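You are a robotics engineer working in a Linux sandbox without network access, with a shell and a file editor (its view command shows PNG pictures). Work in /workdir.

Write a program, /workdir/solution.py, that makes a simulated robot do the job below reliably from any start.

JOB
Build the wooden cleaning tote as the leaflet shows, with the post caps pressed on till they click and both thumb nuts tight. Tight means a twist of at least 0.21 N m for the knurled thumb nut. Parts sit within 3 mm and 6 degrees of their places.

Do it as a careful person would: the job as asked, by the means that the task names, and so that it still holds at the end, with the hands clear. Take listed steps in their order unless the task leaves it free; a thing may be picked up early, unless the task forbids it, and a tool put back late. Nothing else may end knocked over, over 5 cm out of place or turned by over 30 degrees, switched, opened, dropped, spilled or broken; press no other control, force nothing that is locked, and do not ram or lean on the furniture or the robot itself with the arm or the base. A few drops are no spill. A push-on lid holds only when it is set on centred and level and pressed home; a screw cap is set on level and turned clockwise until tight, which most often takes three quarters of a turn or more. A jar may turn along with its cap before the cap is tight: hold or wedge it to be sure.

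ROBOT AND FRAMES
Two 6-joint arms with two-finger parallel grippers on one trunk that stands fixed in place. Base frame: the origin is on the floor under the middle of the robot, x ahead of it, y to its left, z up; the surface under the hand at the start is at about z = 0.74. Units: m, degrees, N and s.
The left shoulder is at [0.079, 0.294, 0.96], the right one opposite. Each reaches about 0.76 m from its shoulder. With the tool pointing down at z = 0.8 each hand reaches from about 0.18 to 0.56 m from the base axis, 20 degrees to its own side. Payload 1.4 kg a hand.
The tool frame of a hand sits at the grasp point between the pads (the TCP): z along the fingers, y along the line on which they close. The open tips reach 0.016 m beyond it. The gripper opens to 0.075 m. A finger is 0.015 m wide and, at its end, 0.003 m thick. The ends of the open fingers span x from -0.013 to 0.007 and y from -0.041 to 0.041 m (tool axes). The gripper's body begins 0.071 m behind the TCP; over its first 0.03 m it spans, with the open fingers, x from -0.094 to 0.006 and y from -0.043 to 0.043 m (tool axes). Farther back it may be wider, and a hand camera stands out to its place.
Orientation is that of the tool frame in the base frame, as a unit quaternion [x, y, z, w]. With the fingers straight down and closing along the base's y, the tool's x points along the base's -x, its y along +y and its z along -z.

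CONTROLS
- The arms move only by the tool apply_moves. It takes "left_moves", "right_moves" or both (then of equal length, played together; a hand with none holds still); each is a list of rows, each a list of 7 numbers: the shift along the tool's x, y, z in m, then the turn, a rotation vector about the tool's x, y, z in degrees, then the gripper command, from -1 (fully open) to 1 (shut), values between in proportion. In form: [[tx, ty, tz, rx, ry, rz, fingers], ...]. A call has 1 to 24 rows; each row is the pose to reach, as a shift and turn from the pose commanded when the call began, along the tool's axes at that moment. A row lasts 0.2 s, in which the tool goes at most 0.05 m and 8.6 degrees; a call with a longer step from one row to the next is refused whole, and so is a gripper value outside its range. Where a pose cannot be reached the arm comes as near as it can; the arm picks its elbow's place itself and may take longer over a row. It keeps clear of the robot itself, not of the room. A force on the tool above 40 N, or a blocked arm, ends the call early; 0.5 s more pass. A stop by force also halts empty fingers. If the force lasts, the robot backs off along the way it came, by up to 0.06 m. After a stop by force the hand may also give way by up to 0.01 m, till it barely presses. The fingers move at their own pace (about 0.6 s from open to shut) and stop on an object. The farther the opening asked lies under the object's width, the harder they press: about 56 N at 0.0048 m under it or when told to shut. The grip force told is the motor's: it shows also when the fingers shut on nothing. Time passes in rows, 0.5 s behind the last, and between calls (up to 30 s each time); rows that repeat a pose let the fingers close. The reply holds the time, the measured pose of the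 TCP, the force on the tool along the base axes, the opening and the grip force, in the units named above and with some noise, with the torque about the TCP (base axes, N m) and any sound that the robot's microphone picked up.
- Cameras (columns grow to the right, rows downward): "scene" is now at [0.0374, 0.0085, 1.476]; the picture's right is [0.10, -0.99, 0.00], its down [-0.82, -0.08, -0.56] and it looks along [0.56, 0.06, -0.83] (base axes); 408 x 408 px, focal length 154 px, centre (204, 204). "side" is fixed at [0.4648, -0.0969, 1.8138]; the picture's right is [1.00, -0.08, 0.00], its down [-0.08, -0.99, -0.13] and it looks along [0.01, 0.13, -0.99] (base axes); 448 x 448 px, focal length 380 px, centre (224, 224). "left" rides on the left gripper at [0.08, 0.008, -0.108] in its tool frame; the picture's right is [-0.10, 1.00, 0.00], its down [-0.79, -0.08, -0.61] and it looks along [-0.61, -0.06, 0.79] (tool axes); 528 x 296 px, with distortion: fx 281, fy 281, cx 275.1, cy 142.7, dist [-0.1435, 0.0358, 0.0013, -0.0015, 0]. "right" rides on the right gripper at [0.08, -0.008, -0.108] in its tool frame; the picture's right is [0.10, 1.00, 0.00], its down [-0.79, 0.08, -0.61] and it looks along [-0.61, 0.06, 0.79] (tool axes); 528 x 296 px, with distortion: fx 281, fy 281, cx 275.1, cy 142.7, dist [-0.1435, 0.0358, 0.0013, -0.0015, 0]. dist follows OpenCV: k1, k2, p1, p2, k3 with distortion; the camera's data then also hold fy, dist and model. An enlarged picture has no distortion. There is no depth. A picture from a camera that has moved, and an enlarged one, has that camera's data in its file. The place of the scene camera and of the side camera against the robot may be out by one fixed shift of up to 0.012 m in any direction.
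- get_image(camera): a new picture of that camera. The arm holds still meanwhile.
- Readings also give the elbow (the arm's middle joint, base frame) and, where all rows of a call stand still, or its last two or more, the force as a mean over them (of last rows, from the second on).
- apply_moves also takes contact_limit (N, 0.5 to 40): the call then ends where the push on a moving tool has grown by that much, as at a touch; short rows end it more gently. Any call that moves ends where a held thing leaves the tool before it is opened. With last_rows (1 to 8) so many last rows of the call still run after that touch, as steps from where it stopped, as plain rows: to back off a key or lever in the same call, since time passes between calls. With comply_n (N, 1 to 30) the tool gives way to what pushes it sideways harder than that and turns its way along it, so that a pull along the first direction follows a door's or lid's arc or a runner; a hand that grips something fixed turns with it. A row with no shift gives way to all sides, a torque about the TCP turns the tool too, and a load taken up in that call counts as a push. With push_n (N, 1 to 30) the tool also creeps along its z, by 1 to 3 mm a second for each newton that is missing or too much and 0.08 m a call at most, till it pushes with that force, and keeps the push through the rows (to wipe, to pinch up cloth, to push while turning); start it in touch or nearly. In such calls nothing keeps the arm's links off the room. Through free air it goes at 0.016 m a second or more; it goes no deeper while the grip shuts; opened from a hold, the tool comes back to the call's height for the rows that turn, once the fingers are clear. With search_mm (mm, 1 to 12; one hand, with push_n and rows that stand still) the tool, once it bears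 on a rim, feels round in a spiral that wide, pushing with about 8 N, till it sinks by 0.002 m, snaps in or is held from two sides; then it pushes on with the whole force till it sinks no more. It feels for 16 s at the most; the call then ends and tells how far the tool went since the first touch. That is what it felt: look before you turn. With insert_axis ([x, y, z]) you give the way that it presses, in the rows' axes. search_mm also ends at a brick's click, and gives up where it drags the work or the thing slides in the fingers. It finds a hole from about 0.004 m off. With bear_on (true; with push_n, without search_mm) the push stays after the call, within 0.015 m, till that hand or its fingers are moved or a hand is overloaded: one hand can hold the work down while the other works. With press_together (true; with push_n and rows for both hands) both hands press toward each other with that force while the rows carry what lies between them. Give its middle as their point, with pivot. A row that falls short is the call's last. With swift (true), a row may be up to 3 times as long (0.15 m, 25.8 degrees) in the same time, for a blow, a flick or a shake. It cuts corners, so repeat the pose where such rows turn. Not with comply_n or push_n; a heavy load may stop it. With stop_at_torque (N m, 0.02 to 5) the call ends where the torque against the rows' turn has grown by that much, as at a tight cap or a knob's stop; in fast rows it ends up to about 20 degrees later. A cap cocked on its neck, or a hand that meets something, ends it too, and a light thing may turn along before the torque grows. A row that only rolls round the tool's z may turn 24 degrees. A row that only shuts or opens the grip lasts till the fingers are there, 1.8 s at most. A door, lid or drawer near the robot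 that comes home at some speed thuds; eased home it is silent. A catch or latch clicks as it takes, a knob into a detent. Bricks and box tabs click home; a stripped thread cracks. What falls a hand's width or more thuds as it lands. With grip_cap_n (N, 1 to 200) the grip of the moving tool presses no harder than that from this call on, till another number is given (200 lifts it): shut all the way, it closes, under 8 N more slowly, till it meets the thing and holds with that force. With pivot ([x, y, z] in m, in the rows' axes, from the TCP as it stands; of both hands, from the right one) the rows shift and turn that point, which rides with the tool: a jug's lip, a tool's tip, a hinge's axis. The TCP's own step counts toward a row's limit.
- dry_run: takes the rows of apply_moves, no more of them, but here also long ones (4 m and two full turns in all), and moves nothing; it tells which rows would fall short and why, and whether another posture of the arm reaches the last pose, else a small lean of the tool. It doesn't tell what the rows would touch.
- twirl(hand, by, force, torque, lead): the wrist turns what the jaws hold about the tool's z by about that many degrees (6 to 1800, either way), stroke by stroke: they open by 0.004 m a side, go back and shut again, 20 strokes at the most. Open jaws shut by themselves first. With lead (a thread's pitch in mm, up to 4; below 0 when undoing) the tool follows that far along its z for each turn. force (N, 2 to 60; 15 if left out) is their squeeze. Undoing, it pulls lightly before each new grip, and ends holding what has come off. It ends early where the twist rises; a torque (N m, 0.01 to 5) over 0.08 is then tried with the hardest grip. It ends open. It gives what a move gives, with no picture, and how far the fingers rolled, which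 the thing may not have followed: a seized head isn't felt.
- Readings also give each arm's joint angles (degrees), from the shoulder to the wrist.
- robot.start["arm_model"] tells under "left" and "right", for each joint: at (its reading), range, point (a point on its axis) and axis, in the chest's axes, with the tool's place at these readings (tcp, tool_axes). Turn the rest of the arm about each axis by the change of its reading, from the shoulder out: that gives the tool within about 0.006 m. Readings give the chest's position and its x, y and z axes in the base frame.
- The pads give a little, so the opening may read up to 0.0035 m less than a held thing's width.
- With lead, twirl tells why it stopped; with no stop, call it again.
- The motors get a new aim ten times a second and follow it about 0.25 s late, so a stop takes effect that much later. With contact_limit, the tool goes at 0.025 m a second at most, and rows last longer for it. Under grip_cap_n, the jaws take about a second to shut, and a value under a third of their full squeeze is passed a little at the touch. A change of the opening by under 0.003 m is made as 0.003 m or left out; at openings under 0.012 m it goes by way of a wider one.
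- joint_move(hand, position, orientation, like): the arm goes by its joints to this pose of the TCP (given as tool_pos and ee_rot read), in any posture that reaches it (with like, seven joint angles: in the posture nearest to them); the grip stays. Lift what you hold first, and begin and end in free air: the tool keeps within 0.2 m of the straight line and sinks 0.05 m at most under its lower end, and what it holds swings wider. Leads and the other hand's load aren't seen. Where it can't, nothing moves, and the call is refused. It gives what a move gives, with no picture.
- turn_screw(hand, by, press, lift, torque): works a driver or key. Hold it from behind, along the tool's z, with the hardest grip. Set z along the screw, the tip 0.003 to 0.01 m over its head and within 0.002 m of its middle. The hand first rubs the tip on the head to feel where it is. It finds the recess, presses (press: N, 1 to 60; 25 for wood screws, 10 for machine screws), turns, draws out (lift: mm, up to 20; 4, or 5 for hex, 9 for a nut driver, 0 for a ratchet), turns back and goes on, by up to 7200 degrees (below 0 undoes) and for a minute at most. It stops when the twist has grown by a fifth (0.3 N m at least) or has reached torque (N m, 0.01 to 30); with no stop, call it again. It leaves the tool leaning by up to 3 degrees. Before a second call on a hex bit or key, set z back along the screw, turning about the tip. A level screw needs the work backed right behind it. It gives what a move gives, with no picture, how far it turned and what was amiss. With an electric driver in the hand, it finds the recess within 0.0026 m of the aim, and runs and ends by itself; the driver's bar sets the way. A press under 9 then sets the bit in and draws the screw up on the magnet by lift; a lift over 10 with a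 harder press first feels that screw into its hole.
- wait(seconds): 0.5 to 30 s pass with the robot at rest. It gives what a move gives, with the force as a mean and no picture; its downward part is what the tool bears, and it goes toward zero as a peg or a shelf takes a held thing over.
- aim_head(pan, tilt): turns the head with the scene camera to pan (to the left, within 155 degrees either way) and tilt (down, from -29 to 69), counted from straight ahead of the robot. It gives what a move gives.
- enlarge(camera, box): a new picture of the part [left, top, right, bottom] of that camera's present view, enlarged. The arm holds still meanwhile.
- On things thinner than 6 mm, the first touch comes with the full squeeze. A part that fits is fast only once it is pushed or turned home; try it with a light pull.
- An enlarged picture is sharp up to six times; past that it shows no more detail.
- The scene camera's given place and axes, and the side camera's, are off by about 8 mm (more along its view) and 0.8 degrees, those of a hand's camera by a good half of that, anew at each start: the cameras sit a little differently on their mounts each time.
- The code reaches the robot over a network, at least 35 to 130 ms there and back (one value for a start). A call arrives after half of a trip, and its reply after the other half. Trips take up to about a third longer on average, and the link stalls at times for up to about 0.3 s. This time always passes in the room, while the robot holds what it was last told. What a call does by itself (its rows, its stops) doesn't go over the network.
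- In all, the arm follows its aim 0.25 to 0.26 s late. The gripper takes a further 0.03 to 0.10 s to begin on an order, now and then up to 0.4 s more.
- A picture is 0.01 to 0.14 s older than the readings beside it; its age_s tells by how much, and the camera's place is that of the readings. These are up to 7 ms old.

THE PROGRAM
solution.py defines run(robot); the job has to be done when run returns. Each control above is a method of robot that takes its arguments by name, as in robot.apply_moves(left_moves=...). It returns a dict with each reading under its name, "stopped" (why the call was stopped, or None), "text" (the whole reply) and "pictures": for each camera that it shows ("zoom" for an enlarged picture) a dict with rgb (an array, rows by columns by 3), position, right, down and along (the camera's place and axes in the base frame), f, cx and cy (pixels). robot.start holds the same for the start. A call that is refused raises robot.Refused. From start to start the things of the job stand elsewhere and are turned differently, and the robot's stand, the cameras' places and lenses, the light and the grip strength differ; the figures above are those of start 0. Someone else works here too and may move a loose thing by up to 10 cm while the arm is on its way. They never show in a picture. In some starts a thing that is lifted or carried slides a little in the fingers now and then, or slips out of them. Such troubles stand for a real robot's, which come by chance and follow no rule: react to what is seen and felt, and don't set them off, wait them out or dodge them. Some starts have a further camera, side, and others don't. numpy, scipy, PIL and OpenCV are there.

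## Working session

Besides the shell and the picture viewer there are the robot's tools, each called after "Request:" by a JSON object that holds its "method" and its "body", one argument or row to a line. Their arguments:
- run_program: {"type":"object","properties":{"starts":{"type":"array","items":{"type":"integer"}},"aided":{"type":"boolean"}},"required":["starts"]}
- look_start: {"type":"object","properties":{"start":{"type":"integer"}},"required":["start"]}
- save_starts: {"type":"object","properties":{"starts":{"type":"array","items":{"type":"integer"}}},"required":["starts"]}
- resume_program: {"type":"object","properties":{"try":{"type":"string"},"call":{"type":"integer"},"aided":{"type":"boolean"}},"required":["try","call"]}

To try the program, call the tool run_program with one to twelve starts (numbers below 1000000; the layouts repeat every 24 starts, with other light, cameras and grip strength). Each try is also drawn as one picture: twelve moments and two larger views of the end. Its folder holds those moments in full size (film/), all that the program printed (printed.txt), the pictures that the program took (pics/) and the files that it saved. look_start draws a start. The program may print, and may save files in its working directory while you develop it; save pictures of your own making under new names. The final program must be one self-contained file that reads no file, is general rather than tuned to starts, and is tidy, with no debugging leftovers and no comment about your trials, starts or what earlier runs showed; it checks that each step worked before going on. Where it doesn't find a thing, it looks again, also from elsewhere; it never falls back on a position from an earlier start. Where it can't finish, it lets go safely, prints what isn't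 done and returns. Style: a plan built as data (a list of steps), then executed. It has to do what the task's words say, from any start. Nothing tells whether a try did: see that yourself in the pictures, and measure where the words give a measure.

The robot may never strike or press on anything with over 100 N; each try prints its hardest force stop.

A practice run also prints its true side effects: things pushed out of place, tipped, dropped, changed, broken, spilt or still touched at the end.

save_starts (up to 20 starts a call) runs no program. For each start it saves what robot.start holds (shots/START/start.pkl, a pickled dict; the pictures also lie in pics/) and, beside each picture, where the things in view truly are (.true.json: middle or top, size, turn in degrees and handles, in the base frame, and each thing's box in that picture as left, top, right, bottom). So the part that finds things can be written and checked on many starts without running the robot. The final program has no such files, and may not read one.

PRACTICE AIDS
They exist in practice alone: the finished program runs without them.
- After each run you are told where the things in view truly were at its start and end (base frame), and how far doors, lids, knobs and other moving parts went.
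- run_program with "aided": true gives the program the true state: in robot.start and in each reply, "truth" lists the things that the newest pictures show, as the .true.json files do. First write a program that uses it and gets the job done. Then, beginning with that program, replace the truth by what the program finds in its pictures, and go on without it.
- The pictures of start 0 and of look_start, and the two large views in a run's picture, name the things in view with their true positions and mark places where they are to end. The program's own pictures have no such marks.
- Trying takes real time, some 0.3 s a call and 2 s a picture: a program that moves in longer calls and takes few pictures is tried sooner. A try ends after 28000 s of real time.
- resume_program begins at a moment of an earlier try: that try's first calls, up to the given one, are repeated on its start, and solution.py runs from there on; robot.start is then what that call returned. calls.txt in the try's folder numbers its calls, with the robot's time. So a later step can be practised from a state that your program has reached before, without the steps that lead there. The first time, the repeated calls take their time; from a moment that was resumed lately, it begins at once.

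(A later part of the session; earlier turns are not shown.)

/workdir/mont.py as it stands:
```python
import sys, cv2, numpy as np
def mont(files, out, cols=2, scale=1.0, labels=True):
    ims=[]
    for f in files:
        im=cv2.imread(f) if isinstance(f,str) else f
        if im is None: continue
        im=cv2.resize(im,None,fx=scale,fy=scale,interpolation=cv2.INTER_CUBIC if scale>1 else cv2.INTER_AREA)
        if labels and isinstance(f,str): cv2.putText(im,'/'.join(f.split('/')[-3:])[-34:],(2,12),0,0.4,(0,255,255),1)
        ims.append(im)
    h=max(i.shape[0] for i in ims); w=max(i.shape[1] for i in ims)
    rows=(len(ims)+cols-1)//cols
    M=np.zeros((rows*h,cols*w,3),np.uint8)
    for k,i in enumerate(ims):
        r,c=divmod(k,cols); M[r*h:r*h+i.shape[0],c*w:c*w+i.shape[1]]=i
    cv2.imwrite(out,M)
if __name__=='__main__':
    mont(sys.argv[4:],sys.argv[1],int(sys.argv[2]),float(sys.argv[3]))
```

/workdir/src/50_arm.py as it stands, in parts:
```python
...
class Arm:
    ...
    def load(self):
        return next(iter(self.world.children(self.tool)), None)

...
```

```bash
cd /workdir && cat src/38_world.py src/40_space.py src/50_arm.py
```

```text
# ------------------------------------------------------------------- world

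# A way to rest on the table: the pose, and the turn about the vertical after which it looks the same.
Rest = namedtuple("Rest", "T period")
Kind = namedtuple("Kind", "shape count colours rests")
ON_SIDE = turn("x", 90 * DEG)
KINDS = {
    "base": Kind(base_shape(), 1, ["wood"], [Rest(np.eye(4), np.pi)]),
    "leaflet": Kind(leaflet_shape(), 1, ["white"], [Rest(turn("y", 28 * DEG), 2 * np.pi)]),
    "rack": Kind(rack_shape(), 1, ["blue", "yellow", "brown"], [Rest(np.eye(4), np.pi)]),
    "bar": Kind(bar_shape(), 1, ["brown"], [Rest(shift(z=7 * MM), np.pi), Rest(shift(z=13 * MM) @ ON_SIDE, np.pi)]),
    "post": Kind(post_shape(), 4, ["wood"],
                 [Rest(shift(z=40 * MM), np.pi / 2), Rest(shift(z=12 * MM) @ ON_SIDE, np.pi)]),
    "nut": Kind(nut_shape(), 2, ["yellow"], [Rest(shift(z=7.5 * MM), 0), Rest(shift(z=14 * MM) @ ON_SIDE, np.pi)]),
    "cap": Kind(cap_shape(), 4, ["brown"], [Rest(shift(z=11 * MM), 0), Rest(shift(z=14 * MM) @ ON_SIDE, 2 * np.pi)]),
    "panel": Kind(panel_shape(), 7, ["white", "blue", "yellow"], [Rest(shift(z=2 * MM) @ ON_SIDE, np.pi)]),
}
GOOD_SCORE = 0.42


def resting_spread(T, mm, deg):
    """The covariance of a thing that may slide and turn on the table, in its own axes."""
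    axes = adjoint(pose(rot=T[:3, :3].T))
    return axes @ spread((mm, mm, 0.2), (0.2, 0.2, deg)) @ axes.T


class Thing(Frame):
    """A part or a fixture.  Its parent is the table, the rack, the base or a tool; None while it is lost."""

    def __init__(self, belief, kind, shape):
        super().__init__(belief, None, np.eye(4), spread(0, 0))
        self.kind, self.shape = kind, shape
        self.colour, self.seat, self.rest = None, None, None

    def known(self):
        return self.parent is not None and (not isinstance(self.parent, Thing) or self.parent.known())


class World:
    """What stands where, and the means to find that out from pictures."""

    def __init__(self):
        self.belief = Belief()
        self.floor = Frame(self.belief, None, np.eye(4), spread(0, 0))
        self.table = Frame(self.belief, self.floor, shift(z=TABLE_Z), spread((0, 0, 3), 0))
        self.things = [Thing(self.belief, name, kind.shape) for name, kind in KINDS.items() for _ in range(kind.count)]
        self.things.append(Thing(self.belief, "stand", stand_shape()))
        self.things[-1].parent = self.floor
        self.base, self.rack = self.all("base")[0], self.all("rack")[0]
        self.head = self.table_edges = None
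        for panel, y in zip(self.all("panel"), RACK_SLOTS):
            panel.seat = shift(0, y * MM, 43 * MM)
            panel.attach(self.rack, panel.seat, spread((2, 0.7, 0.3), (1.5, 0.3, 1)))

    def all(self, kind):
        return [thing for thing in self.things if thing.kind == kind]

    def children(self, parent):
        return [thing for thing in self.things if thing.parent is parent]

    def whole(self, thing):
        """The shape of a thing together with the parts that sit in it."""
        shape = Shape(thing.shape.core / MM)
        for part, T in [(thing, np.eye(4))] + [(child, child.seat) for child in self.children(thing)]:
            shape.include(part.shape, T)
        return shape

    def screens(self, picture, but=()):
        back = inverse(picture.camera.world())
        return [(t.shape, back @ t.world()) for t in self.things if t.known() and t not in but]

    def set_down(self, thing, T, rest, mm, deg):
        """Notes that a thing rests on the table, at the place and heading of T."""
        thing.rest = rest
        T = shift(*T[:2, 3]) @ turn("z", heading(T)) @ rest.T
        thing.attach(self.table, T, resting_spread(T, mm, deg if rest.period else 0.1))

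    def fit(self, picture, thing, whole=False):
        T, cov, _ = self.belief.relative(thing, picture.camera)
        if whole:
            return Fit(picture, self.whole(thing), T, cov, self.screens(picture, [thing] + self.children(thing)))
        return Fit(picture, thing.shape, T, cov, self.screens(picture, [thing]))

    def judge(self, fit, match, thing):
        """Whether a match is the thing."""
        colour = fit.colour(match.T)
        return match.score > GOOD_SCORE and match.evidence > 12 and colour in KINDS[thing.kind].colours + [None]

    def observe(self, picture, thing, whole=False):
        """Corrects a thing from a picture: True if it is there, False if not, None if its place is hidden."""
        fit = self.fit(picture, thing, whole)
        match = fit.best()
        if match is None or fit.visible(fit.T, 100)[2] < 60:
            return None
        if not self.judge(fit, match, thing) or fit.surprise(match) > 50:
            return False
        self.belief.update(thing, picture.camera, match)
        thing.colour = thing.colour or fit.colour(match.T)
        return True

    def seeds(self, picture, kind, height, cell):
        """Places on the table where the picture has the colours of a kind and no known thing explains them."""
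        u = np.argwhere(picture.painted(KINDS[kind].colours)[::3, ::3])[:, ::-1] * 3.0
        if not len(u):
            return []
        camera, rays = inverse(self.table.world()) @ picture.camera.world(), picture.rays(u)
        fall = np.minimum(rays @ camera[2, :3], -1e-3)[:, None]
        places = apply(camera, rays * (height - camera[2, 3]) / fall)[:, :2]
        ok = picture.shows(rays * -camera[2, 3] / fall, self.screens(picture), 2 * MM) & self.on_table(places, -0.03)
        _, index, counts = np.unique(np.floor(places[ok] / cell), axis=0, return_inverse=True, return_counts=True)
        area = (3 * camera[2, 3] / picture.f) ** 2
        return [places[ok][index.ravel() == k].mean(0) for k in np.argsort(-counts)[:40]
                if counts[k] * area > 0.15 * min(cell, 0.04) ** 2]

    def find(self, picture, thing, rest):
        """Searches a whole picture for a lost thing that rests on the table in a given way."""
        size = thing.shape.ball()[1]
        cell, step = max(0.016, size / 2.2), 15 * DEG if size > 0.06 else 30 * DEG
        yaws = np.arange(-45, 46, 15) * DEG if thing.kind == "leaflet" else np.arange(0, rest.period or step, step)
        shape, screens, tried = self.whole(thing), self.screens(picture), []
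        for seed, yaw in itertools.product(self.seeds(picture, thing.kind, rest.T[2, 3], cell), yaws):
            self.set_down(thing, shift(*seed) @ turn("z", yaw), rest, 0.6 * cell / MM, 0.4 * step / DEG)
            fit = Fit(picture, shape, *self.belief.relative(thing, picture.camera)[:2], screens)
            twists, score = fit.search(150)
            tried.append((score, fit, twists, shift(*seed) @ turn("z", yaw)))
        found = []
        for _, fit, twists, start in sorted(tried, key=lambda t: -t[0])[:10]:
            match = fit.best(twists[:1])
            if match and self.judge(fit, match, thing) and (fit.colour(match.T) or not len(shape.core)):
                found.append((match.evidence * match.score, match))
        thing.parent = None
        if found:
            match = max(found, key=lambda f: f[0])[1]
            self.set_down(thing, picture.camera.world() @ match.T @ inverse(rest.T), rest, 30, 10)
            self.observe(picture, thing, True) or self.belief.update(thing, picture.camera, match)
        return bool(found)

    def find_lost(self, picture):
        for way in (0, 1):
            for name, kind in KINDS.items():
                for thing in self.all(name):
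                    if thing.parent is None and way < len(kind.rests) and not self.find(picture, thing, kind.rests[way]):
                        break

    def map_table(self, picture):
        """Notes the outline of the grey table top."""
        grid = np.stack(np.meshgrid(np.arange(0.25, 0.6, 2 * MM), np.arange(-0.7, 0.7, 2 * MM), TABLE_Z), -1)[:, :, 0]
        u = picture.project(apply(inverse(picture.camera.world()), grid))
        light, hues = sample(picture.rgb, u).mean(2), sample(picture.hues(), u)
        grey = (np.abs(hues) < (0.13, 0.06)).all(2) & (u > 0).all(2) & (u < picture.size).all(2)
        grey &= light > 0.6 * np.median(light[grey])
        _, labels, sizes, _ = cv2.connectedComponentsWithStats(cv2.morphologyEx(np.uint8(grey), cv2.MORPH_OPEN,
                                                                                np.ones((9, 9))))
        top = grid[labels == 1 + sizes[1:, cv2.CC_STAT_AREA].argmax()]
        self.table_edges = ConvexHull(top[:, :2]).equations

    def on_table(self, places, margin=0.0):
        """Whether places (x, y) lie over the table; for its nearest and farthest strip, the next seen part decides."""
        x, y = places[..., 0], places[..., 1]
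        seen = np.stack([np.clip(x, 0.26 + max(margin, 0), 0.56), y, np.ones_like(y)], -1)
        return ((seen @ self.table_edges.T).max(-1) < -margin) & (x > 0.15) & (x < 0.8)


def stitch(tiles):
    """One picture out of enlarged parts of the same view."""
    f = tiles[0]["f"]
    spans = np.array([[(-t["cx"], -t["cy"]), np.subtract(t["rgb"].shape[1::-1], (t["cx"], t["cy"]))] for t in tiles])
    spans = spans * f / np.array([t["f"] for t in tiles])[:, None, None]
    corner, size = spans[:, 0].min(0), tuple((spans[:, 1].max(0) - spans[:, 0].min(0)).astype(int))
    total, weight = np.zeros((*size[::-1], 3), np.float32), np.full((*size[::-1], 1), 1e-6, np.float32)
    for tile, span in zip(tiles, spans):
        scale = f / tile["f"]
        warp = np.c_[np.eye(2) * scale, span[0] - corner + (scale - 1) / 2]
        share = np.outer(*(np.bartlett(n) + 1e-3 for n in tile["rgb"].shape[:2])).astype(np.float32)
        share = cv2.warpAffine(share, warp, size)[..., None]
        total += share * cv2.warpAffine(tile["rgb"], warp, size, flags=cv2.INTER_CUBIC, borderMode=cv2.BORDER_REPLICATE)
        weight += share
    return {**tiles[0], "rgb": total / weight, "cx": -corner[0], "cy": -corner[1]}


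# -------------------------------------------------------------- free space

def balls(radius, *points):
    return np.array([(*p, radius) for p in points], float)


FINGER_BALLS = np.vstack([
    balls(1.5, (5.5, 1.5, 14.5), (-2, 1.5, 13.5), (-8, 1.5, 7.5), (-14, 1.5, 1)),
    balls(2.5, (4.5, 2.5, 6), (-3, 2.5, 3)),
    balls(3.5, (3.5, 3.5, -3), (-7, 3.5, -5), (-18, 3.5, -7)),
    balls(5, (2, 5, -15), (-11, 5, -16), (-25, 5, -17)),
    balls(8, (0, 8, -30), (-17, 8, -30), (-34, 8, -30)),
    balls(11, (0, 11, -47), (-22, 11, -47), (-46, 11, -47), (8, 11, -60), (-18, 11, -66), (-42, 11, -66),
          (-66, 11, -72), (-86, 11, -74))])
HAND_BALLS = np.vstack([
    balls(15, *itertools.product((-81, -56, -32, -7), (-30, 0, 30), (-86,))),
    balls(45, (-44, 0, -125), (-44, 0, -166)),
    balls(10, (12, 0, -124), (30, 0, -124), (48, 0, -123), (66, 0, -123))])


def arm_balls(side, q, gap, load=None):
    """Balls that cover the hand, its load and the forearm: centres for each posture, and radii."""
    frames = chain(side, q)
    fingers = [np.c_[points, FINGER_BALLS[:, 3]] for points in finger_points(FINGER_BALLS[:, :3], gap)]
    hand = np.vstack([*fingers, HAND_BALLS, balls(21, (88, 8 * SIDES[side], -119))]) * MM
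    if load is not None:
        hand = np.vstack([hand, load])
    forearm = balls(45, (0, 0, 0), (-60, 0, 70), (-60, 0, 130), (-60, 0, 190), (-60, 0, 245)) * MM
    parts = ((frames[-1], hand), (frames[3], balls(38, (-45, 0, 74)) * MM), (frames[2], forearm))
    return (np.concatenate([apply(T, part[:, :3]) for T, part in parts], -2),
            np.concatenate([part[:, 3] for _, part in parts]))


def filling(shape, T):
    """Balls that fill the box around a small part at pose T."""
    low, high = shape.bounds()
    radius = (high - low).min() / 2
    axes = [np.linspace(a + radius, b - radius, 1 + round((b - a - 2 * radius) / 0.016)) for a, b in zip(low, high)]
    centres = apply(T, np.array(list(itertools.product(*axes))))
    return np.c_[centres, np.full(len(centres), radius * 1.15)]


class Space:
    """The room that an arm has, with a list of (shape, pose) in its way."""

    FAR = 0.05

    def __init__(self, side, obstacles, table_z, gap, load=None):
        self.side, self.obstacles, self.table_z, self.gap, self.load = side, obstacles, table_z, gap, load

    def room(self, q):
        """For each posture the least distance to anything (negative out of reach) and the height over the table."""
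        ok = ((q > JOINT_LOW) & (q < JOINT_HIGH)).all(-1)
        centres, radii = arm_balls(self.side, q[ok], self.gap, self.load)
        radii = np.broadcast_to(radii, centres.shape[:2])
        heights = centres[..., 2] - radii - self.table_z
        gaps = np.where((radii < 0.016) & (heights > 0), self.FAR, np.minimum(heights, self.FAR))
        for shape, T in self.obstacles:
            corners = apply(T, np.array(list(itertools.product(*np.transpose(shape.bounds())))))
            near = heights + self.table_z < corners[:, 2].max() + self.FAR
            near[near] = (np.abs(centres[near] - corners.mean(0)) - radii[near][:, None]
                          < np.ptp(corners, axis=0) / 2 + self.FAR).all(1)
            if near.any():
                gaps[near] = np.minimum(gaps[near], shape.distance(apply(inverse(T), centres[near])) - radii[near])
        room, height = np.full(ok.shape, -1.0), np.zeros(ok.shape)
        room[ok], height[ok] = gaps.min(1), heights.min(1)
        return room, height

    def route(self, start, goal, wanted):
        """Four postures from start to goal; the way between them keeps the wanted distance wherever it can."""
        least = min(wanted / 3, self.room(np.array([start, goal]))[0].min() - 1.5 * MM)

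        def costs(routes):
            t = np.linspace(0, 1, 20)[:, None]
            q = routes[:, :-1, None] * (1 - t) + routes[:, 1:, None] * t
            steps = norm(np.diff(forward(self.side, q)[..., :3, 3], axis=2)) + 0.05 * norm(np.diff(q, axis=2))
            room, height = (value[..., 1:] for value in self.room(q))
            strain = 30 * np.maximum(1 - room / wanted, 0) ** 2 + 10 * np.maximum(1 - height / 0.11, 0) ** 2
            return (steps * (1 + strain)).sum((1, 2)) + 1000 * ((room < least) | (height < 0)).any((1, 2))

        best = start + np.outer(np.linspace(0, 1, 4), goal - start)
        lowest = costs(best[None])[0]
        for k, scale in enumerate((1, 0.6, 0.3, 1, 0.3) * 4):
            if k % 5 == 0 and k and lowest < 1000:
                break
            routes = np.repeat(best[None], 24, 0)
            routes[:, 1:3] += RANDOM.normal((0, -6, -4, 0, 0, 0), (12, 12, 12, 12, 4, 12), (24, 2, 6)) * DEG * scale
            routes[:, 1:3] = np.clip(routes[:, 1:3], JOINT_LOW + 6 * DEG, JOINT_HIGH - 6 * DEG)
            found = costs(routes)
            if found.min() < lowest:
                best, lowest = routes[found.argmin()], found.min()
        if lowest >= 1000:
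            raise Trouble("there is no free way for the arm")
        return best


# --------------------------------------------------------------------- arm

FULL_GAP = 0.075
PARKED = np.array([85, -3, 108, 75, 0, 0]) * DEG


def between(A, B, share):
    return A @ from_twist(to_twist(inverse(A) @ B) * share)


class Arm:
    """Moves one arm and takes its pictures.  Poses are true ones unless they are called read or commanded."""

    def __init__(self, robot, world, side):
        self.robot, self.world, self.side = robot, world, side
        self.reply = robot.start
        self.command = self.read()
        self.opening = self.gap()
        self.tool = Tool(world.belief, side, backward(side, self.command))
        self.mount = inverse(self.command) @ camera_pose(robot.start["pictures"][side])
        self.camera = Frame(world.belief, self.tool, self.mount, spread((3, 3, 5.5), 0.3))

    def read(self):
        turned = Rotation.from_quat(self.reply[self.side + "_ee_rot"]).as_matrix()
        return pose(self.reply[self.side + "_tool_pos"], turned)

    def gap(self):
        return self.reply[self.side + "_finger_gap"]

    def load(self):
        return next(iter(self.world.children(self.tool)), None)

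    def note(self, reply):
        self.reply = reply
        q = backward(self.side, self.read())
        if np.isfinite(q).all():
            self.tool.moved(q)

    def send(self, commands, **options):
        """One call, with a row for each commanded pose."""
        fingers = float(np.clip(1 - 2 * self.opening / FULL_GAP, -1, 1))
        twists = [to_twist(inverse(self.command) @ T) for T in commands]
        rows = [[*map(float, v[:3]), *map(float, v[3:] / DEG), fingers] for v in twists]
        self.note(self.robot.apply_moves(**{self.side + "_moves": rows}, **options))
        self.command = self.read() if self.reply["stopped"] or options else commands[-1]

    def follow(self, commands, speed):
        """Leads the command through some poses, at a speed in m/s, starting and ending gently."""
        commands = [self.command, *commands]
        legs = [to_twist(inverse(A) @ B) for A, B in zip(commands, commands[1:])]
        marks = np.cumsum([0] + [max(norm(v[:3]), 0.25 * norm(v[3:]), 1e-9) for v in legs])
        count = int(np.ceil(marks[-1] / (0.2 * speed))) + 2 * (marks[-1] > 0.02)
        pace = np.minimum(np.minimum(np.arange(count) + 1, count - np.arange(count)), 3)
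        places = np.interp(np.cumsum(pace) / pace.sum() * marks[-1], marks, np.arange(len(marks)))
        rows = [between(commands[k], commands[k + 1], t - k)
                for t in places for k in [min(int(t), len(legs) - 1)]]
        for first in range(0, count, 24):
            self.send(rows[first:first + 24])
            if self.reply["stopped"]:
                raise Trouble("the arm was stopped: " + str(self.reply["stopped"]))

    def grip(self, opening):
        self.opening = opening
        self.send([self.command])

    def look(self, around=None, radius=0.0):
        """A picture from the hand's camera, enlarged around a point if one is given."""
        if around is None:
            data = self.robot.get_image(camera=self.side)["pictures"][self.side]
        else:
            lens = self.robot.start["pictures"][self.side]
            point = apply(inverse(self.camera.world()), around)
            size = np.array(lens["rgb"].shape[1::-1])
            half = size * np.clip(lens["f"] * radius / point[2] / size[1], 0.1, 0.5)
            middle = np.clip(point[:2] / point[2] * lens["f"] + (lens["cx"], lens["cy"]), half, size - half)
            box = [int(v) for v in np.r_[middle - half, middle + half]]
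            data = self.robot.enlarge(camera=self.side, box=box)["pictures"]["zoom"]
        self.tool.moved(backward(self.side, camera_pose(data) @ inverse(self.mount)))
        return Picture(data, self.camera)
```

```bash
cd /workdir && cat dev.py tmp/t1.py tmp/t4.py tmp/e1.py
```

```text
import glob,pickle,sys,time
exec(''.join(open(f).read() for f in sorted(glob.glob('/workdir/src/[0-3]*.py'))))
np.set_printoptions(precision=2,suppress=True,linewidth=200)
from mont import mont
def overlay(pic,items,scale=2,gamma=.7):
    im=cv2.resize((255*(np.clip(pic.rgb[:,:,::-1],0,255)/255.)**gamma).astype(np.uint8),None,fx=scale,fy=scale,interpolation=cv2.INTER_CUBIC)
    for k,(shape,T) in enumerate(items):
        f=Fit(pic,shape,T,np.eye(6),[x for j,x in enumerate(items) if j!=k]);X=f.visible(T,1500)[0]
        for u in ((pic.project(apply(T,X))+.5)*scale).astype(int): im[u[1],u[0]]=(0,255,0)
    return im
def M0(side):
    g=SIDES[side];return pose((.08,.0079*g,-.1077),orthonormal(np.array([[-.0974*g,-.7871,-.609],[.9953,-.077*g,-.0597*g],[0,-.612,.7909]])))
def hide_hand(pic,gap):
    back=inverse(pic.camera.T)
    for tip,root in zip(finger_points(np.vstack([FINGER_BACK[:3],FINGER_FRONT[:4]]),gap),finger_points(np.vstack([FINGER_BACK[2:],FINGER_FRONT[3:],FINGER_ROOT,[(7,0,-13)]]),gap)):
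        pic.cover(apply(back,tip*MM));pic.cover(apply(back,root*MM))
    pic.cover(apply(back,np.array([(x,y,z) for x,z in((-60,-25),(-40,-100)) for y in(-100,100)])*MM))
exec(open('dev.py').read())
BASE=base_shape();SIGHT=[]
for d in sorted(glob.glob('runs/007_*')):
    L=pickle.load(open(d+'/log.pkl','rb'));B=Belief();t0=time.time()
    tb=[t for e in L for t in (e['truth'] or []) if t['name']=='tote base'][0]
    base=Frame(B,None,shift(*tb['centre'][:2],.74)@turn('z',tb['yaw']*DEG),spread((.5,.5,.2),(.01,.01,.4)))
    for s in SIDES:
        tool=Tool(B,s,np.zeros(6));cam=Frame(B,tool,M0(s),spread((3,3,5.5),.3));fs=[];sc=[];inn=[]
        for e in L:
            if e['cam']!=s: continue
            pic=Picture(e['pic'],cam);gap=e['read'][s+'_finger_gap']
            tool.moved(backward(s,camera_pose(e['pic'])@inverse(M0(s))))
            if e['name'][0]=='f':
                if e['name'][-1]=='z' or gap>.07:
                    T,cov,_=B.relative(tool,cam);m=Fit(pic,fingers_shape(gap),T,cov).best();B.update(tool,cam,m);fs.append(m.score)
            else:
                hide_hand(pic,gap)
                T,cov,_=B.relative(base,cam);f=Fit(pic,BASE,T,cov);m=f.best()
                sc.append(m.score)
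                if m.score>.45:
                    w=tool.world();B.update(base,cam,m);inn.append(norm(to_twist(inverse(w)@tool.world())[:3])*1e3)
                    SIGHT.append(dict(d=d,s=s,q=tool.q,T=m.T,H=m.information,M=cam.T,base=base.T,score=m.score,name=e['name']))
                else: cv2.imwrite('tmp/bad.png',overlay(pic,[(BASE,m.T)]));inn.append(-1)
        print(d[8:],s[0],np.array(fs),(to_twist(inverse(M0(s))@cam.T)[:3]*1e3).round(1),np.array(sc),np.array(inn).round(1),'%.1fs'%(time.time()-t0))
pickle.dump(SIGHT,open('tmp/sight.pkl','wb'))
exec(open('dev.py').read())
def survey(s):
    L=pickle.load(open(f'runs/007_start{s}/log.pkl','rb'));W=World()
    data=stitch([e['pic'] for e in L if e['name'][0]=='t'])
    W.head=Frame(W.belief,W.floor,camera_pose(data),spread((6,6,9),.6));pic=Picture(data,W.head);W.map_table(pic)
    return L,W,pic
if __name__=='__main__':
  ims=[]
  for s in map(int,sys.argv[1:]):
    t0=time.time();L,W,pic=survey(s)
    of=W.find
    def find(p,t,r):
        t1=time.time();ok=of(p,t,r)
        if ok:
            f=W.fit(p,t,True);m=f.best();core=t.shape.core
            hue=np.median(sample(p.hues(),p.project(apply(m.T,core))[None])[0],0) if len(core) else ''
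            print(' ',t.kind,'%.2f %d'%(m.score,m.evidence),hue,'%.1fs'%(time.time()-t1),end=';')
        else: print(' no',t.kind,'%.1fs'%(time.time()-t1),end=';')
        return ok
    W.find=find;W.find_lost(pic)
    print([(W.observe(pic,p),p.colour) for p in W.all('panel')] if W.rack.known() else '',s,time.time()-t0)
    im=overlay(pic,W.screens(pic),1,.8);ims.append(im)
  mont(ims,'tmp/m.png',1)
import sys,pickle
def run(robot):
    sys.stdout=open('out.txt','w',buffering=1);np.set_printoptions(precision=1,suppress=True,linewidth=220)
    W=World();A=Arm(robot,W,'left');tip=np.array([0,0,.065])
    def err(T): return (apply(A.read(),tip)-apply(T,tip))*1e3
    def show(n,E): print(n,' '.join('%5.1f/%4.1f'%(norm(e[:2]),e[2]) for e in E))
    def fix(C,T,g):
        return between(np.eye(4),np.eye(4),0)@C@from_twist(g*to_twist(inverse(A.read())@T))
    for yaw,p in((-50,(.36,.30,.93)),(0,(.42,.12,.91)),(-90,(.33,.05,.90))):
        T=pointing(p,yaw*DEG)
        A.follow([shift(z=.03)@T],.12);C=T;E=[]
        for k in range(5):
            A.send([shift(z=.012)@C]*2+[shift(z=z)@C for z in(.006,0)]);E.append(err(T));C=fix(C,T,.8)
        show('ilc',E);E=[]
        for z in(1,2,3):
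            A.send([shift(z=-z*.002)@C]);E.append(err(shift(z=-z*.002)@T))
        show(' then',E)
        for amp in(1.,.6):
            A.follow([shift(z=.03)@T],.12);C=T;E=[]
            for k in range(4):
                q=backward('left',C);A.send([forward('left',q+a*amp*DEG*np.array([.6,1,-1.3,1,1,1])) for a in(1.2,-1.05,.9,-.75,.6,-.45,.3,0)]);E.append(err(T));C=fix(C,T,.8)
            show('dither%.1f'%amp,E)
        E=[]
        for z in(1,2,3,4):
            A.send([shift(z=-z*.003)@C]);E.append(err(shift(z=-z*.003)@T))
        show(' then',E)
        A.follow([shift(z=.04)@T],.12);A.follow([shift(z=.021)@T],.05);C=shift(z=.021)@T;E=[]
        for z in range(18,-1,-3):
            C=shift(z=-.003)@C;A.send([C]);G=shift(z=z*MM)@T;E.append(err(G));C=fix(C,G,.6)
        show('stairs',E)
        A.follow([shift(z=.04)@T],.12);A.follow([T],.05);C=T;E=[]
        for k in range(7):
            E.append(err(T));C=fix(C,T,.7);A.send([C])
        show('plain',E)
```

View /workdir/start0/pics/000_side.png

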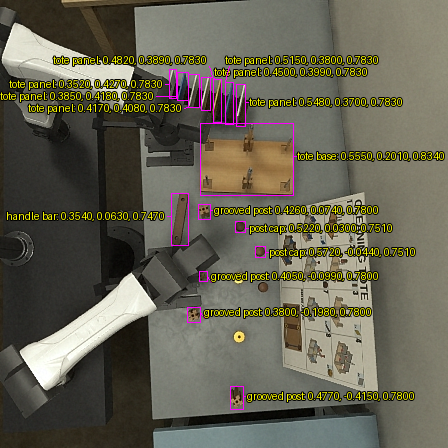

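```bash
cd /workdir && cat mont.py plot.py && ls runs runs/007_start0 runs/007_start0/pics | head -100 && export OMP_NUM_THREADS=1 && time python3 tmp/t4.py 5 7 11
```

```text
import sys, cv2, numpy as np
def mont(files, out, cols=2, scale=1.0, labels=True):
    ims=[]
    for f in files:
        im=cv2.imread(f) if isinstance(f,str) else f
        if im is None: continue
        im=cv2.resize(im,None,fx=scale,fy=scale,interpolation=cv2.INTER_CUBIC if scale>1 else cv2.INTER_AREA)
        if labels and isinstance(f,str): cv2.putText(im,'/'.join(f.split('/')[-3:])[-34:],(2,12),0,0.4,(0,255,255),1)
        ims.append(im)
    h=max(i.shape[0] for i in ims); w=max(i.shape[1] for i in ims)
    rows=(len(ims)+cols-1)//cols
    M=np.zeros((rows*h,cols*w,3),np.uint8)
    for k,i in enumerate(ims):
        r,c=divmod(k,cols); M[r*h:r*h+i.shape[0],c*w:c*w+i.shape[1]]=i
    cv2.imwrite(out,M)
if __name__=='__main__':
    mont(sys.argv[4:],sys.argv[1],int(sys.argv[2]),float(sys.argv[3]))
import cv2,numpy as np
def plot(series,size=(260,260),title='',xy=False):
    im=np.full((size[1],size[0],3),255,np.uint8);cols=[(200,0,0),(0,0,220),(0,150,0),(150,0,150),(0,140,200),(0,0,0)]
    P=[np.array(s,float) if xy else np.c_[np.arange(len(s)),s] for s in series];A=np.vstack(P);lo,hi=np.nanmin(A,0),np.nanmax(A,0)+1e-9
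    for p,c in zip(P,cols*5):
        u=((p-lo)/(hi-lo)*(np.array(size)-30)+15);u[:,1]=size[1]-u[:,1];u=u.astype(np.int32)
        cv2.polylines(im,[u],False,c,1,cv2.LINE_AA)
        for v in u:cv2.circle(im,tuple(v),2,c,-1)
    cv2.putText(im,'%s %.2f..%.2f'%(title,lo[1],hi[1]),(2,11),0,.4,(0,0,0),1);return im
runs:
002_start1
003_start1
004_start1
005_start1
006_start1
007_start0
007_start10
007_start11
007_start2
007_start3
007_start4
007_start5
007_start6
007_start7
007_start8
007_start9
008_start2
008_start7
009_start2
009_start7

runs/007_start0:
calls.txt
cl00.png
cl01.png
cl02.png
cl03.png
cl04.png
cl05.png
cl06.png
cl07.png
cr00.png
cr01.png
cr02.png
cr03.png
cr04.png
cr05.png
cr06.png
cr07.png
film
film.png
fl-10.png
fl0.png
fl0z.png
fl8.png
fl8z.png
fr-10.png
fr0.png
fr0z.png
fr8.png
fr8z.png
log.pkl
out.txt
pics
printed.txt
scene.png
solution.py
t00.png
t01.png
t02.png
t03.png
t10.png
t11.png
t12.png
t13.png

runs/007_start0/pics:
000_left.json
000_left.png
000_right.json
000_right.png
000_scene.json
000_scene.png
000_side.json
000_side.png
007_scene.json
007_scene.png
008_zoom.json
008_zoom.png
009_zoom.json
009_zoom.png
010_zoom.json
010_zoom.png
011_zoom.json
011_zoom.png
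012_zoom.json
012_zoom.png
013_zoom.json
013_zoom.png
014_zoom.json
014_zoom.png
015_zoom.json
015_zoom.png
020_left.json
020_left.png
021_zoom.json
021_zoom.png
023_left.json
023_left.png
  base 0.83 2328 [0.65 0.06] 3.9s;  leaflet 0.92 524  1.5s;  rack 0.83 2393  4.9s;  bar 0.89 381 [ 0.53 -0.04] 2.0s;  post 0.78 424 [0.87 0.1 ] 1.3s;  post 0.78 473 [0.61 0.04] 1.3s;  post 0.81 418 [0.71 0.07] 1.1s;  post 0.77 369 [0.69 0.06] 1.0s;  nut 0.80 109 [1.26 0.36] 0.3s;  nut 0.77 100 [1.25 0.36] 0.3s;  cap 0.80 82 [ 0.51 -0.04] 0.5s;  cap 0.78 81 [ 0.56 -0.04] 0.5s;  cap 0.78 73 [ 0.62 -0.03] 0.3s;  cap 0.76 72 [ 0.57 -0.04] 0.3s;[(True, 'white'), (True, 'blue'), (True, 'yellow'), (True, 'white'), (True, 'white'), (True, 'blue'), (True, 'white')] 5 20.555440187454224
  base 0.81 2054 [0.65 0.07] 4.7s;  leaflet 0.94 420  0.9s;  rack 0.76 1392  3.7s;  bar 0.85 331 [ 0.58 -0.03] 2.6s;  post 0.86 476 [0.63 0.05] 1.7s;  post 0.80 458 [0.6  0.05] 1.7s;  post 0.81 424 [0.78 0.08] 1.7s;  post 0.82 407 [0.63 0.06] 1.6s;  nut 0.84 91 [1.27 0.35] 0.3s;  nut 0.74 93 [1.23 0.36] 0.3s;  cap 0.78 79 [ 0.55 -0.03] 0.4s;  cap 0.81 78 [ 0.61 -0.03] 0.4s;  cap 0.75 80 [ 0.43 -0.04] 0.4s;  cap 0.81 74 [ 0.61 -0.03] 0.2s;[(True, 'white'), (True, 'blue'), (True, 'yellow'), (True, 'white'), (True, 'white'), (True, 'blue'), (True, 'white')] 7 21.60319948196411
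  base 0.81 2190 [0.66 0.06] 3.4s;  leaflet 0.93 583  1.6s;  rack 0.85 2610  3.9s;  bar 0.76 189 [ 0.4  -0.04] 2.2s;  post 0.82 492 [0.63 0.05] 1.6s;  post 0.85 435 [0.6  0.05] 1.7s;  post 0.76 380 [0.62 0.05] 1.4s;  post 0.28 -10 [0.69 0.06] 1.4s;  nut 0.77 92 [1.22 0.34] 0.5s;  nut 0.74 91 [1.23 0.34] 0.3s;  cap 0.77 80 [ 0.57 -0.03] 0.5s;  cap 0.78 78 [ 0.55 -0.03] 0.5s;  cap 0.75 82 [ 0.51 -0.04] 0.5s;  cap 0.77 73 [ 0.48 -0.05] 0.4s;[(True, 'white'), (True, 'blue'), (True, 'yellow'), (True, 'white'), (True, 'white'), (True, 'blue'), (True, 'white')] 11 20.99207901954651
real	1m4.554s
user	1m4.775s
sys	0m0.422s
```

```bash
cd /workdir && python3 -c "
import cv2
im=cv2.imread('tmp/m.png');print(im.shape)
h=im.shape[0]//3
cv2.imwrite('tmp/m2.png',cv2.resize(im[2*h:],None,fx=0.9,fy=0.9,interpolation=cv2.INTER_AREA))
"; cat runs/007_start11/pics/000_scene.json | head -30; python3 - <<'E'
import pickle
for s in (0,2,3,4,5,6,7,8,9,10,11):
    L=pickle.load(open(f'/workdir/runs/007_start{s}/log.pkl','rb'))
    seen={}
    for e in L:
        for t in e['truth'] or []:
            seen[(t['name'],round(t['centre'][0],2),round(t['centre'][1],2))]=t
    print(s,' '.join('%s(%.2f,%.2f%s)'%(k[0].split()[-1],k[1],k[2],(',%d'%t['yaw'] if k[0].split()[-1] in('base','bar','rack') else '')+(' T%d'%t['tilt'] if t['tilt']>5 else '')) for k,t in sorted(seen.items())))
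E
```

```text
(2061, 1448, 3)
{"position": [0.0288, -0.0104, 1.468], "right": [-0.1366, -0.9906, 0.0], "down": [-0.8713, 0.1201, -0.4758], "along": [0.4713, -0.065, -0.8796], "f": 211.7, "cx": 204.0, "cy": 204.0, "age_s": 0.024}0 post(0.38,-0.20) post(0.41,-0.10) post(0.43,0.07) post(0.48,-0.41) bar(0.35,0.06,-12) cap(0.32,-0.16) cap(0.52,0.03) cap(0.57,-0.04) base(0.56,0.20,174) panel(0.35,0.43) panel(0.39,0.42) panel(0.42,0.41) panel(0.45,0.40) panel(0.48,0.39) panel(0.52,0.38) panel(0.55,0.37)
2 post(0.25,-0.21) post(0.32,-0.42) post(0.35,-0.25) post(0.38,-0.20) bar(0.63,-0.03,-83) cap(0.25,-0.32) cap(0.55,-0.41) cap(0.56,-0.29) base(0.40,-0.01,89) panel(0.33,0.23) panel(0.36,0.23) panel(0.40,0.23) panel(0.43,0.23) panel(0.47,0.23) panel(0.50,0.23) panel(0.53,0.22)
3 post(0.31,-0.21) post(0.46,-0.20) post(0.49,-0.49) post(0.53,-0.25) bar(0.29,0.03,-142) cap(0.27,-0.26) cap(0.37,-0.35) cap(0.43,-0.43) base(0.48,0.01,95) panel(0.36,0.31) panel(0.39,0.31) panel(0.43,0.30) panel(0.46,0.29) panel(0.49,0.28) panel(0.53,0.28) panel(0.56,0.27)
4 post(0.39,-0.10) post(0.46,-0.30) post(0.49,-0.38) post(0.66,0.04) bar(0.40,-0.23,91) cap(0.34,-0.32) cap(0.34,-0.11) cap(0.58,-0.43) base(0.54,-0.03,-88) panel(0.45,0.27) panel(0.48,0.28) panel(0.52,0.28) panel(0.55,0.29) panel(0.58,0.29) panel(0.62,0.30) panel(0.65,0.31)
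5 post(0.23,0.01) post(0.38,-0.33) post(0.38,-0.10) post(0.49,-0.24) bar(0.25,0.15,-1) cap(0.38,-0.42) cap(0.47,-0.06) cap(0.49,-0.37) base(0.43,0.15,-89) panel(0.28,0.37) panel(0.32,0.36) panel(0.35,0.36) panel(0.39,0.36) panel(0.42,0.36) panel(0.46,0.36) panel(0.49,0.36)
6 post(0.24,-0.09) post(0.26,-0.15) post(0.40,-0.15) post(0.48,-0.21) bar(0.26,0.05,-21) cap(0.19,-0.09) cap(0.43,-0.21) cap(0.49,-0.41) base(0.41,0.07,91) panel(0.30,0.36) panel(0.34,0.35) panel(0.37,0.35) panel(0.40,0.34) panel(0.44,0.34) panel(0.47,0.33) panel(0.50,0.32)
7 post(0.36,-0.27) post(0.36,0.02) post(0.48,-0.14) post(0.51,-0.29) bar(0.36,0.20,-136) cap(0.32,0.09) cap(0.43,-0.25) cap(0.62,-0.31) base(0.52,0.04,-91) panel(0.46,0.34) panel(0.49,0.35) panel(0.53,0.36) panel(0.56,0.36) panel(0.59,0.37) panel(0.63,0.38) panel(0.66,0.39)
8 post(0.28,-0.41) post(0.35,-0.05) post(0.46,-0.19) post(0.51,-0.34) bar(0.30,0.10,-9) cap(0.27,-0.19) cap(0.35,-0.39) cap(0.41,-0.29) base(0.55,0.16,-21) panel(0.31,0.36) panel(0.34,0.36) panel(0.38,0.37) panel(0.41,0.38) panel(0.44,0.38) panel(0.48,0.39) panel(0.51,0.40)
9 post(0.18,0.06) post(0.21,-0.21) post(0.24,-0.03) post(0.44,0.07) bar(0.24,0.31,88) cap(0.36,-0.10) cap(0.36,0.02) cap(0.37,-0.20) base(0.40,0.19,3) panel(0.19,0.43) panel(0.22,0.43) panel(0.26,0.43) panel(0.29,0.43) panel(0.32,0.43) panel(0.36,0.43) panel(0.39,0.43)
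10 post(0.30,-0.11) post(0.35,0.12) post(0.65,0.20) post(0.67,0.09) bar(0.34,0.24,-18) cap(0.39,-0.13) cap(0.50,-0.37) cap(0.50,-0.23) base(0.51,0.13,-90) panel(0.46,0.42) panel(0.49,0.40) panel(0.52,0.39) panel(0.55,0.37) panel(0.58,0.35) panel(0.61,0.34) panel(0.64,0.32)
11 post(0.20,-0.38 T90) post(0.20,-0.34) post(0.27,0.03) post(0.47,-0.25) bar(0.22,-0.08,63) cap(0.22,-0.16) cap(0.44,-0.39) cap(0.46,-0.20) base(0.47,0.04,170) panel(0.33,0.28) panel(0.36,0.28) panel(0.40,0.27) panel(0.43,0.26) panel(0.46,0.25) panel(0.49,0.24) panel(0.53,0.23)
```

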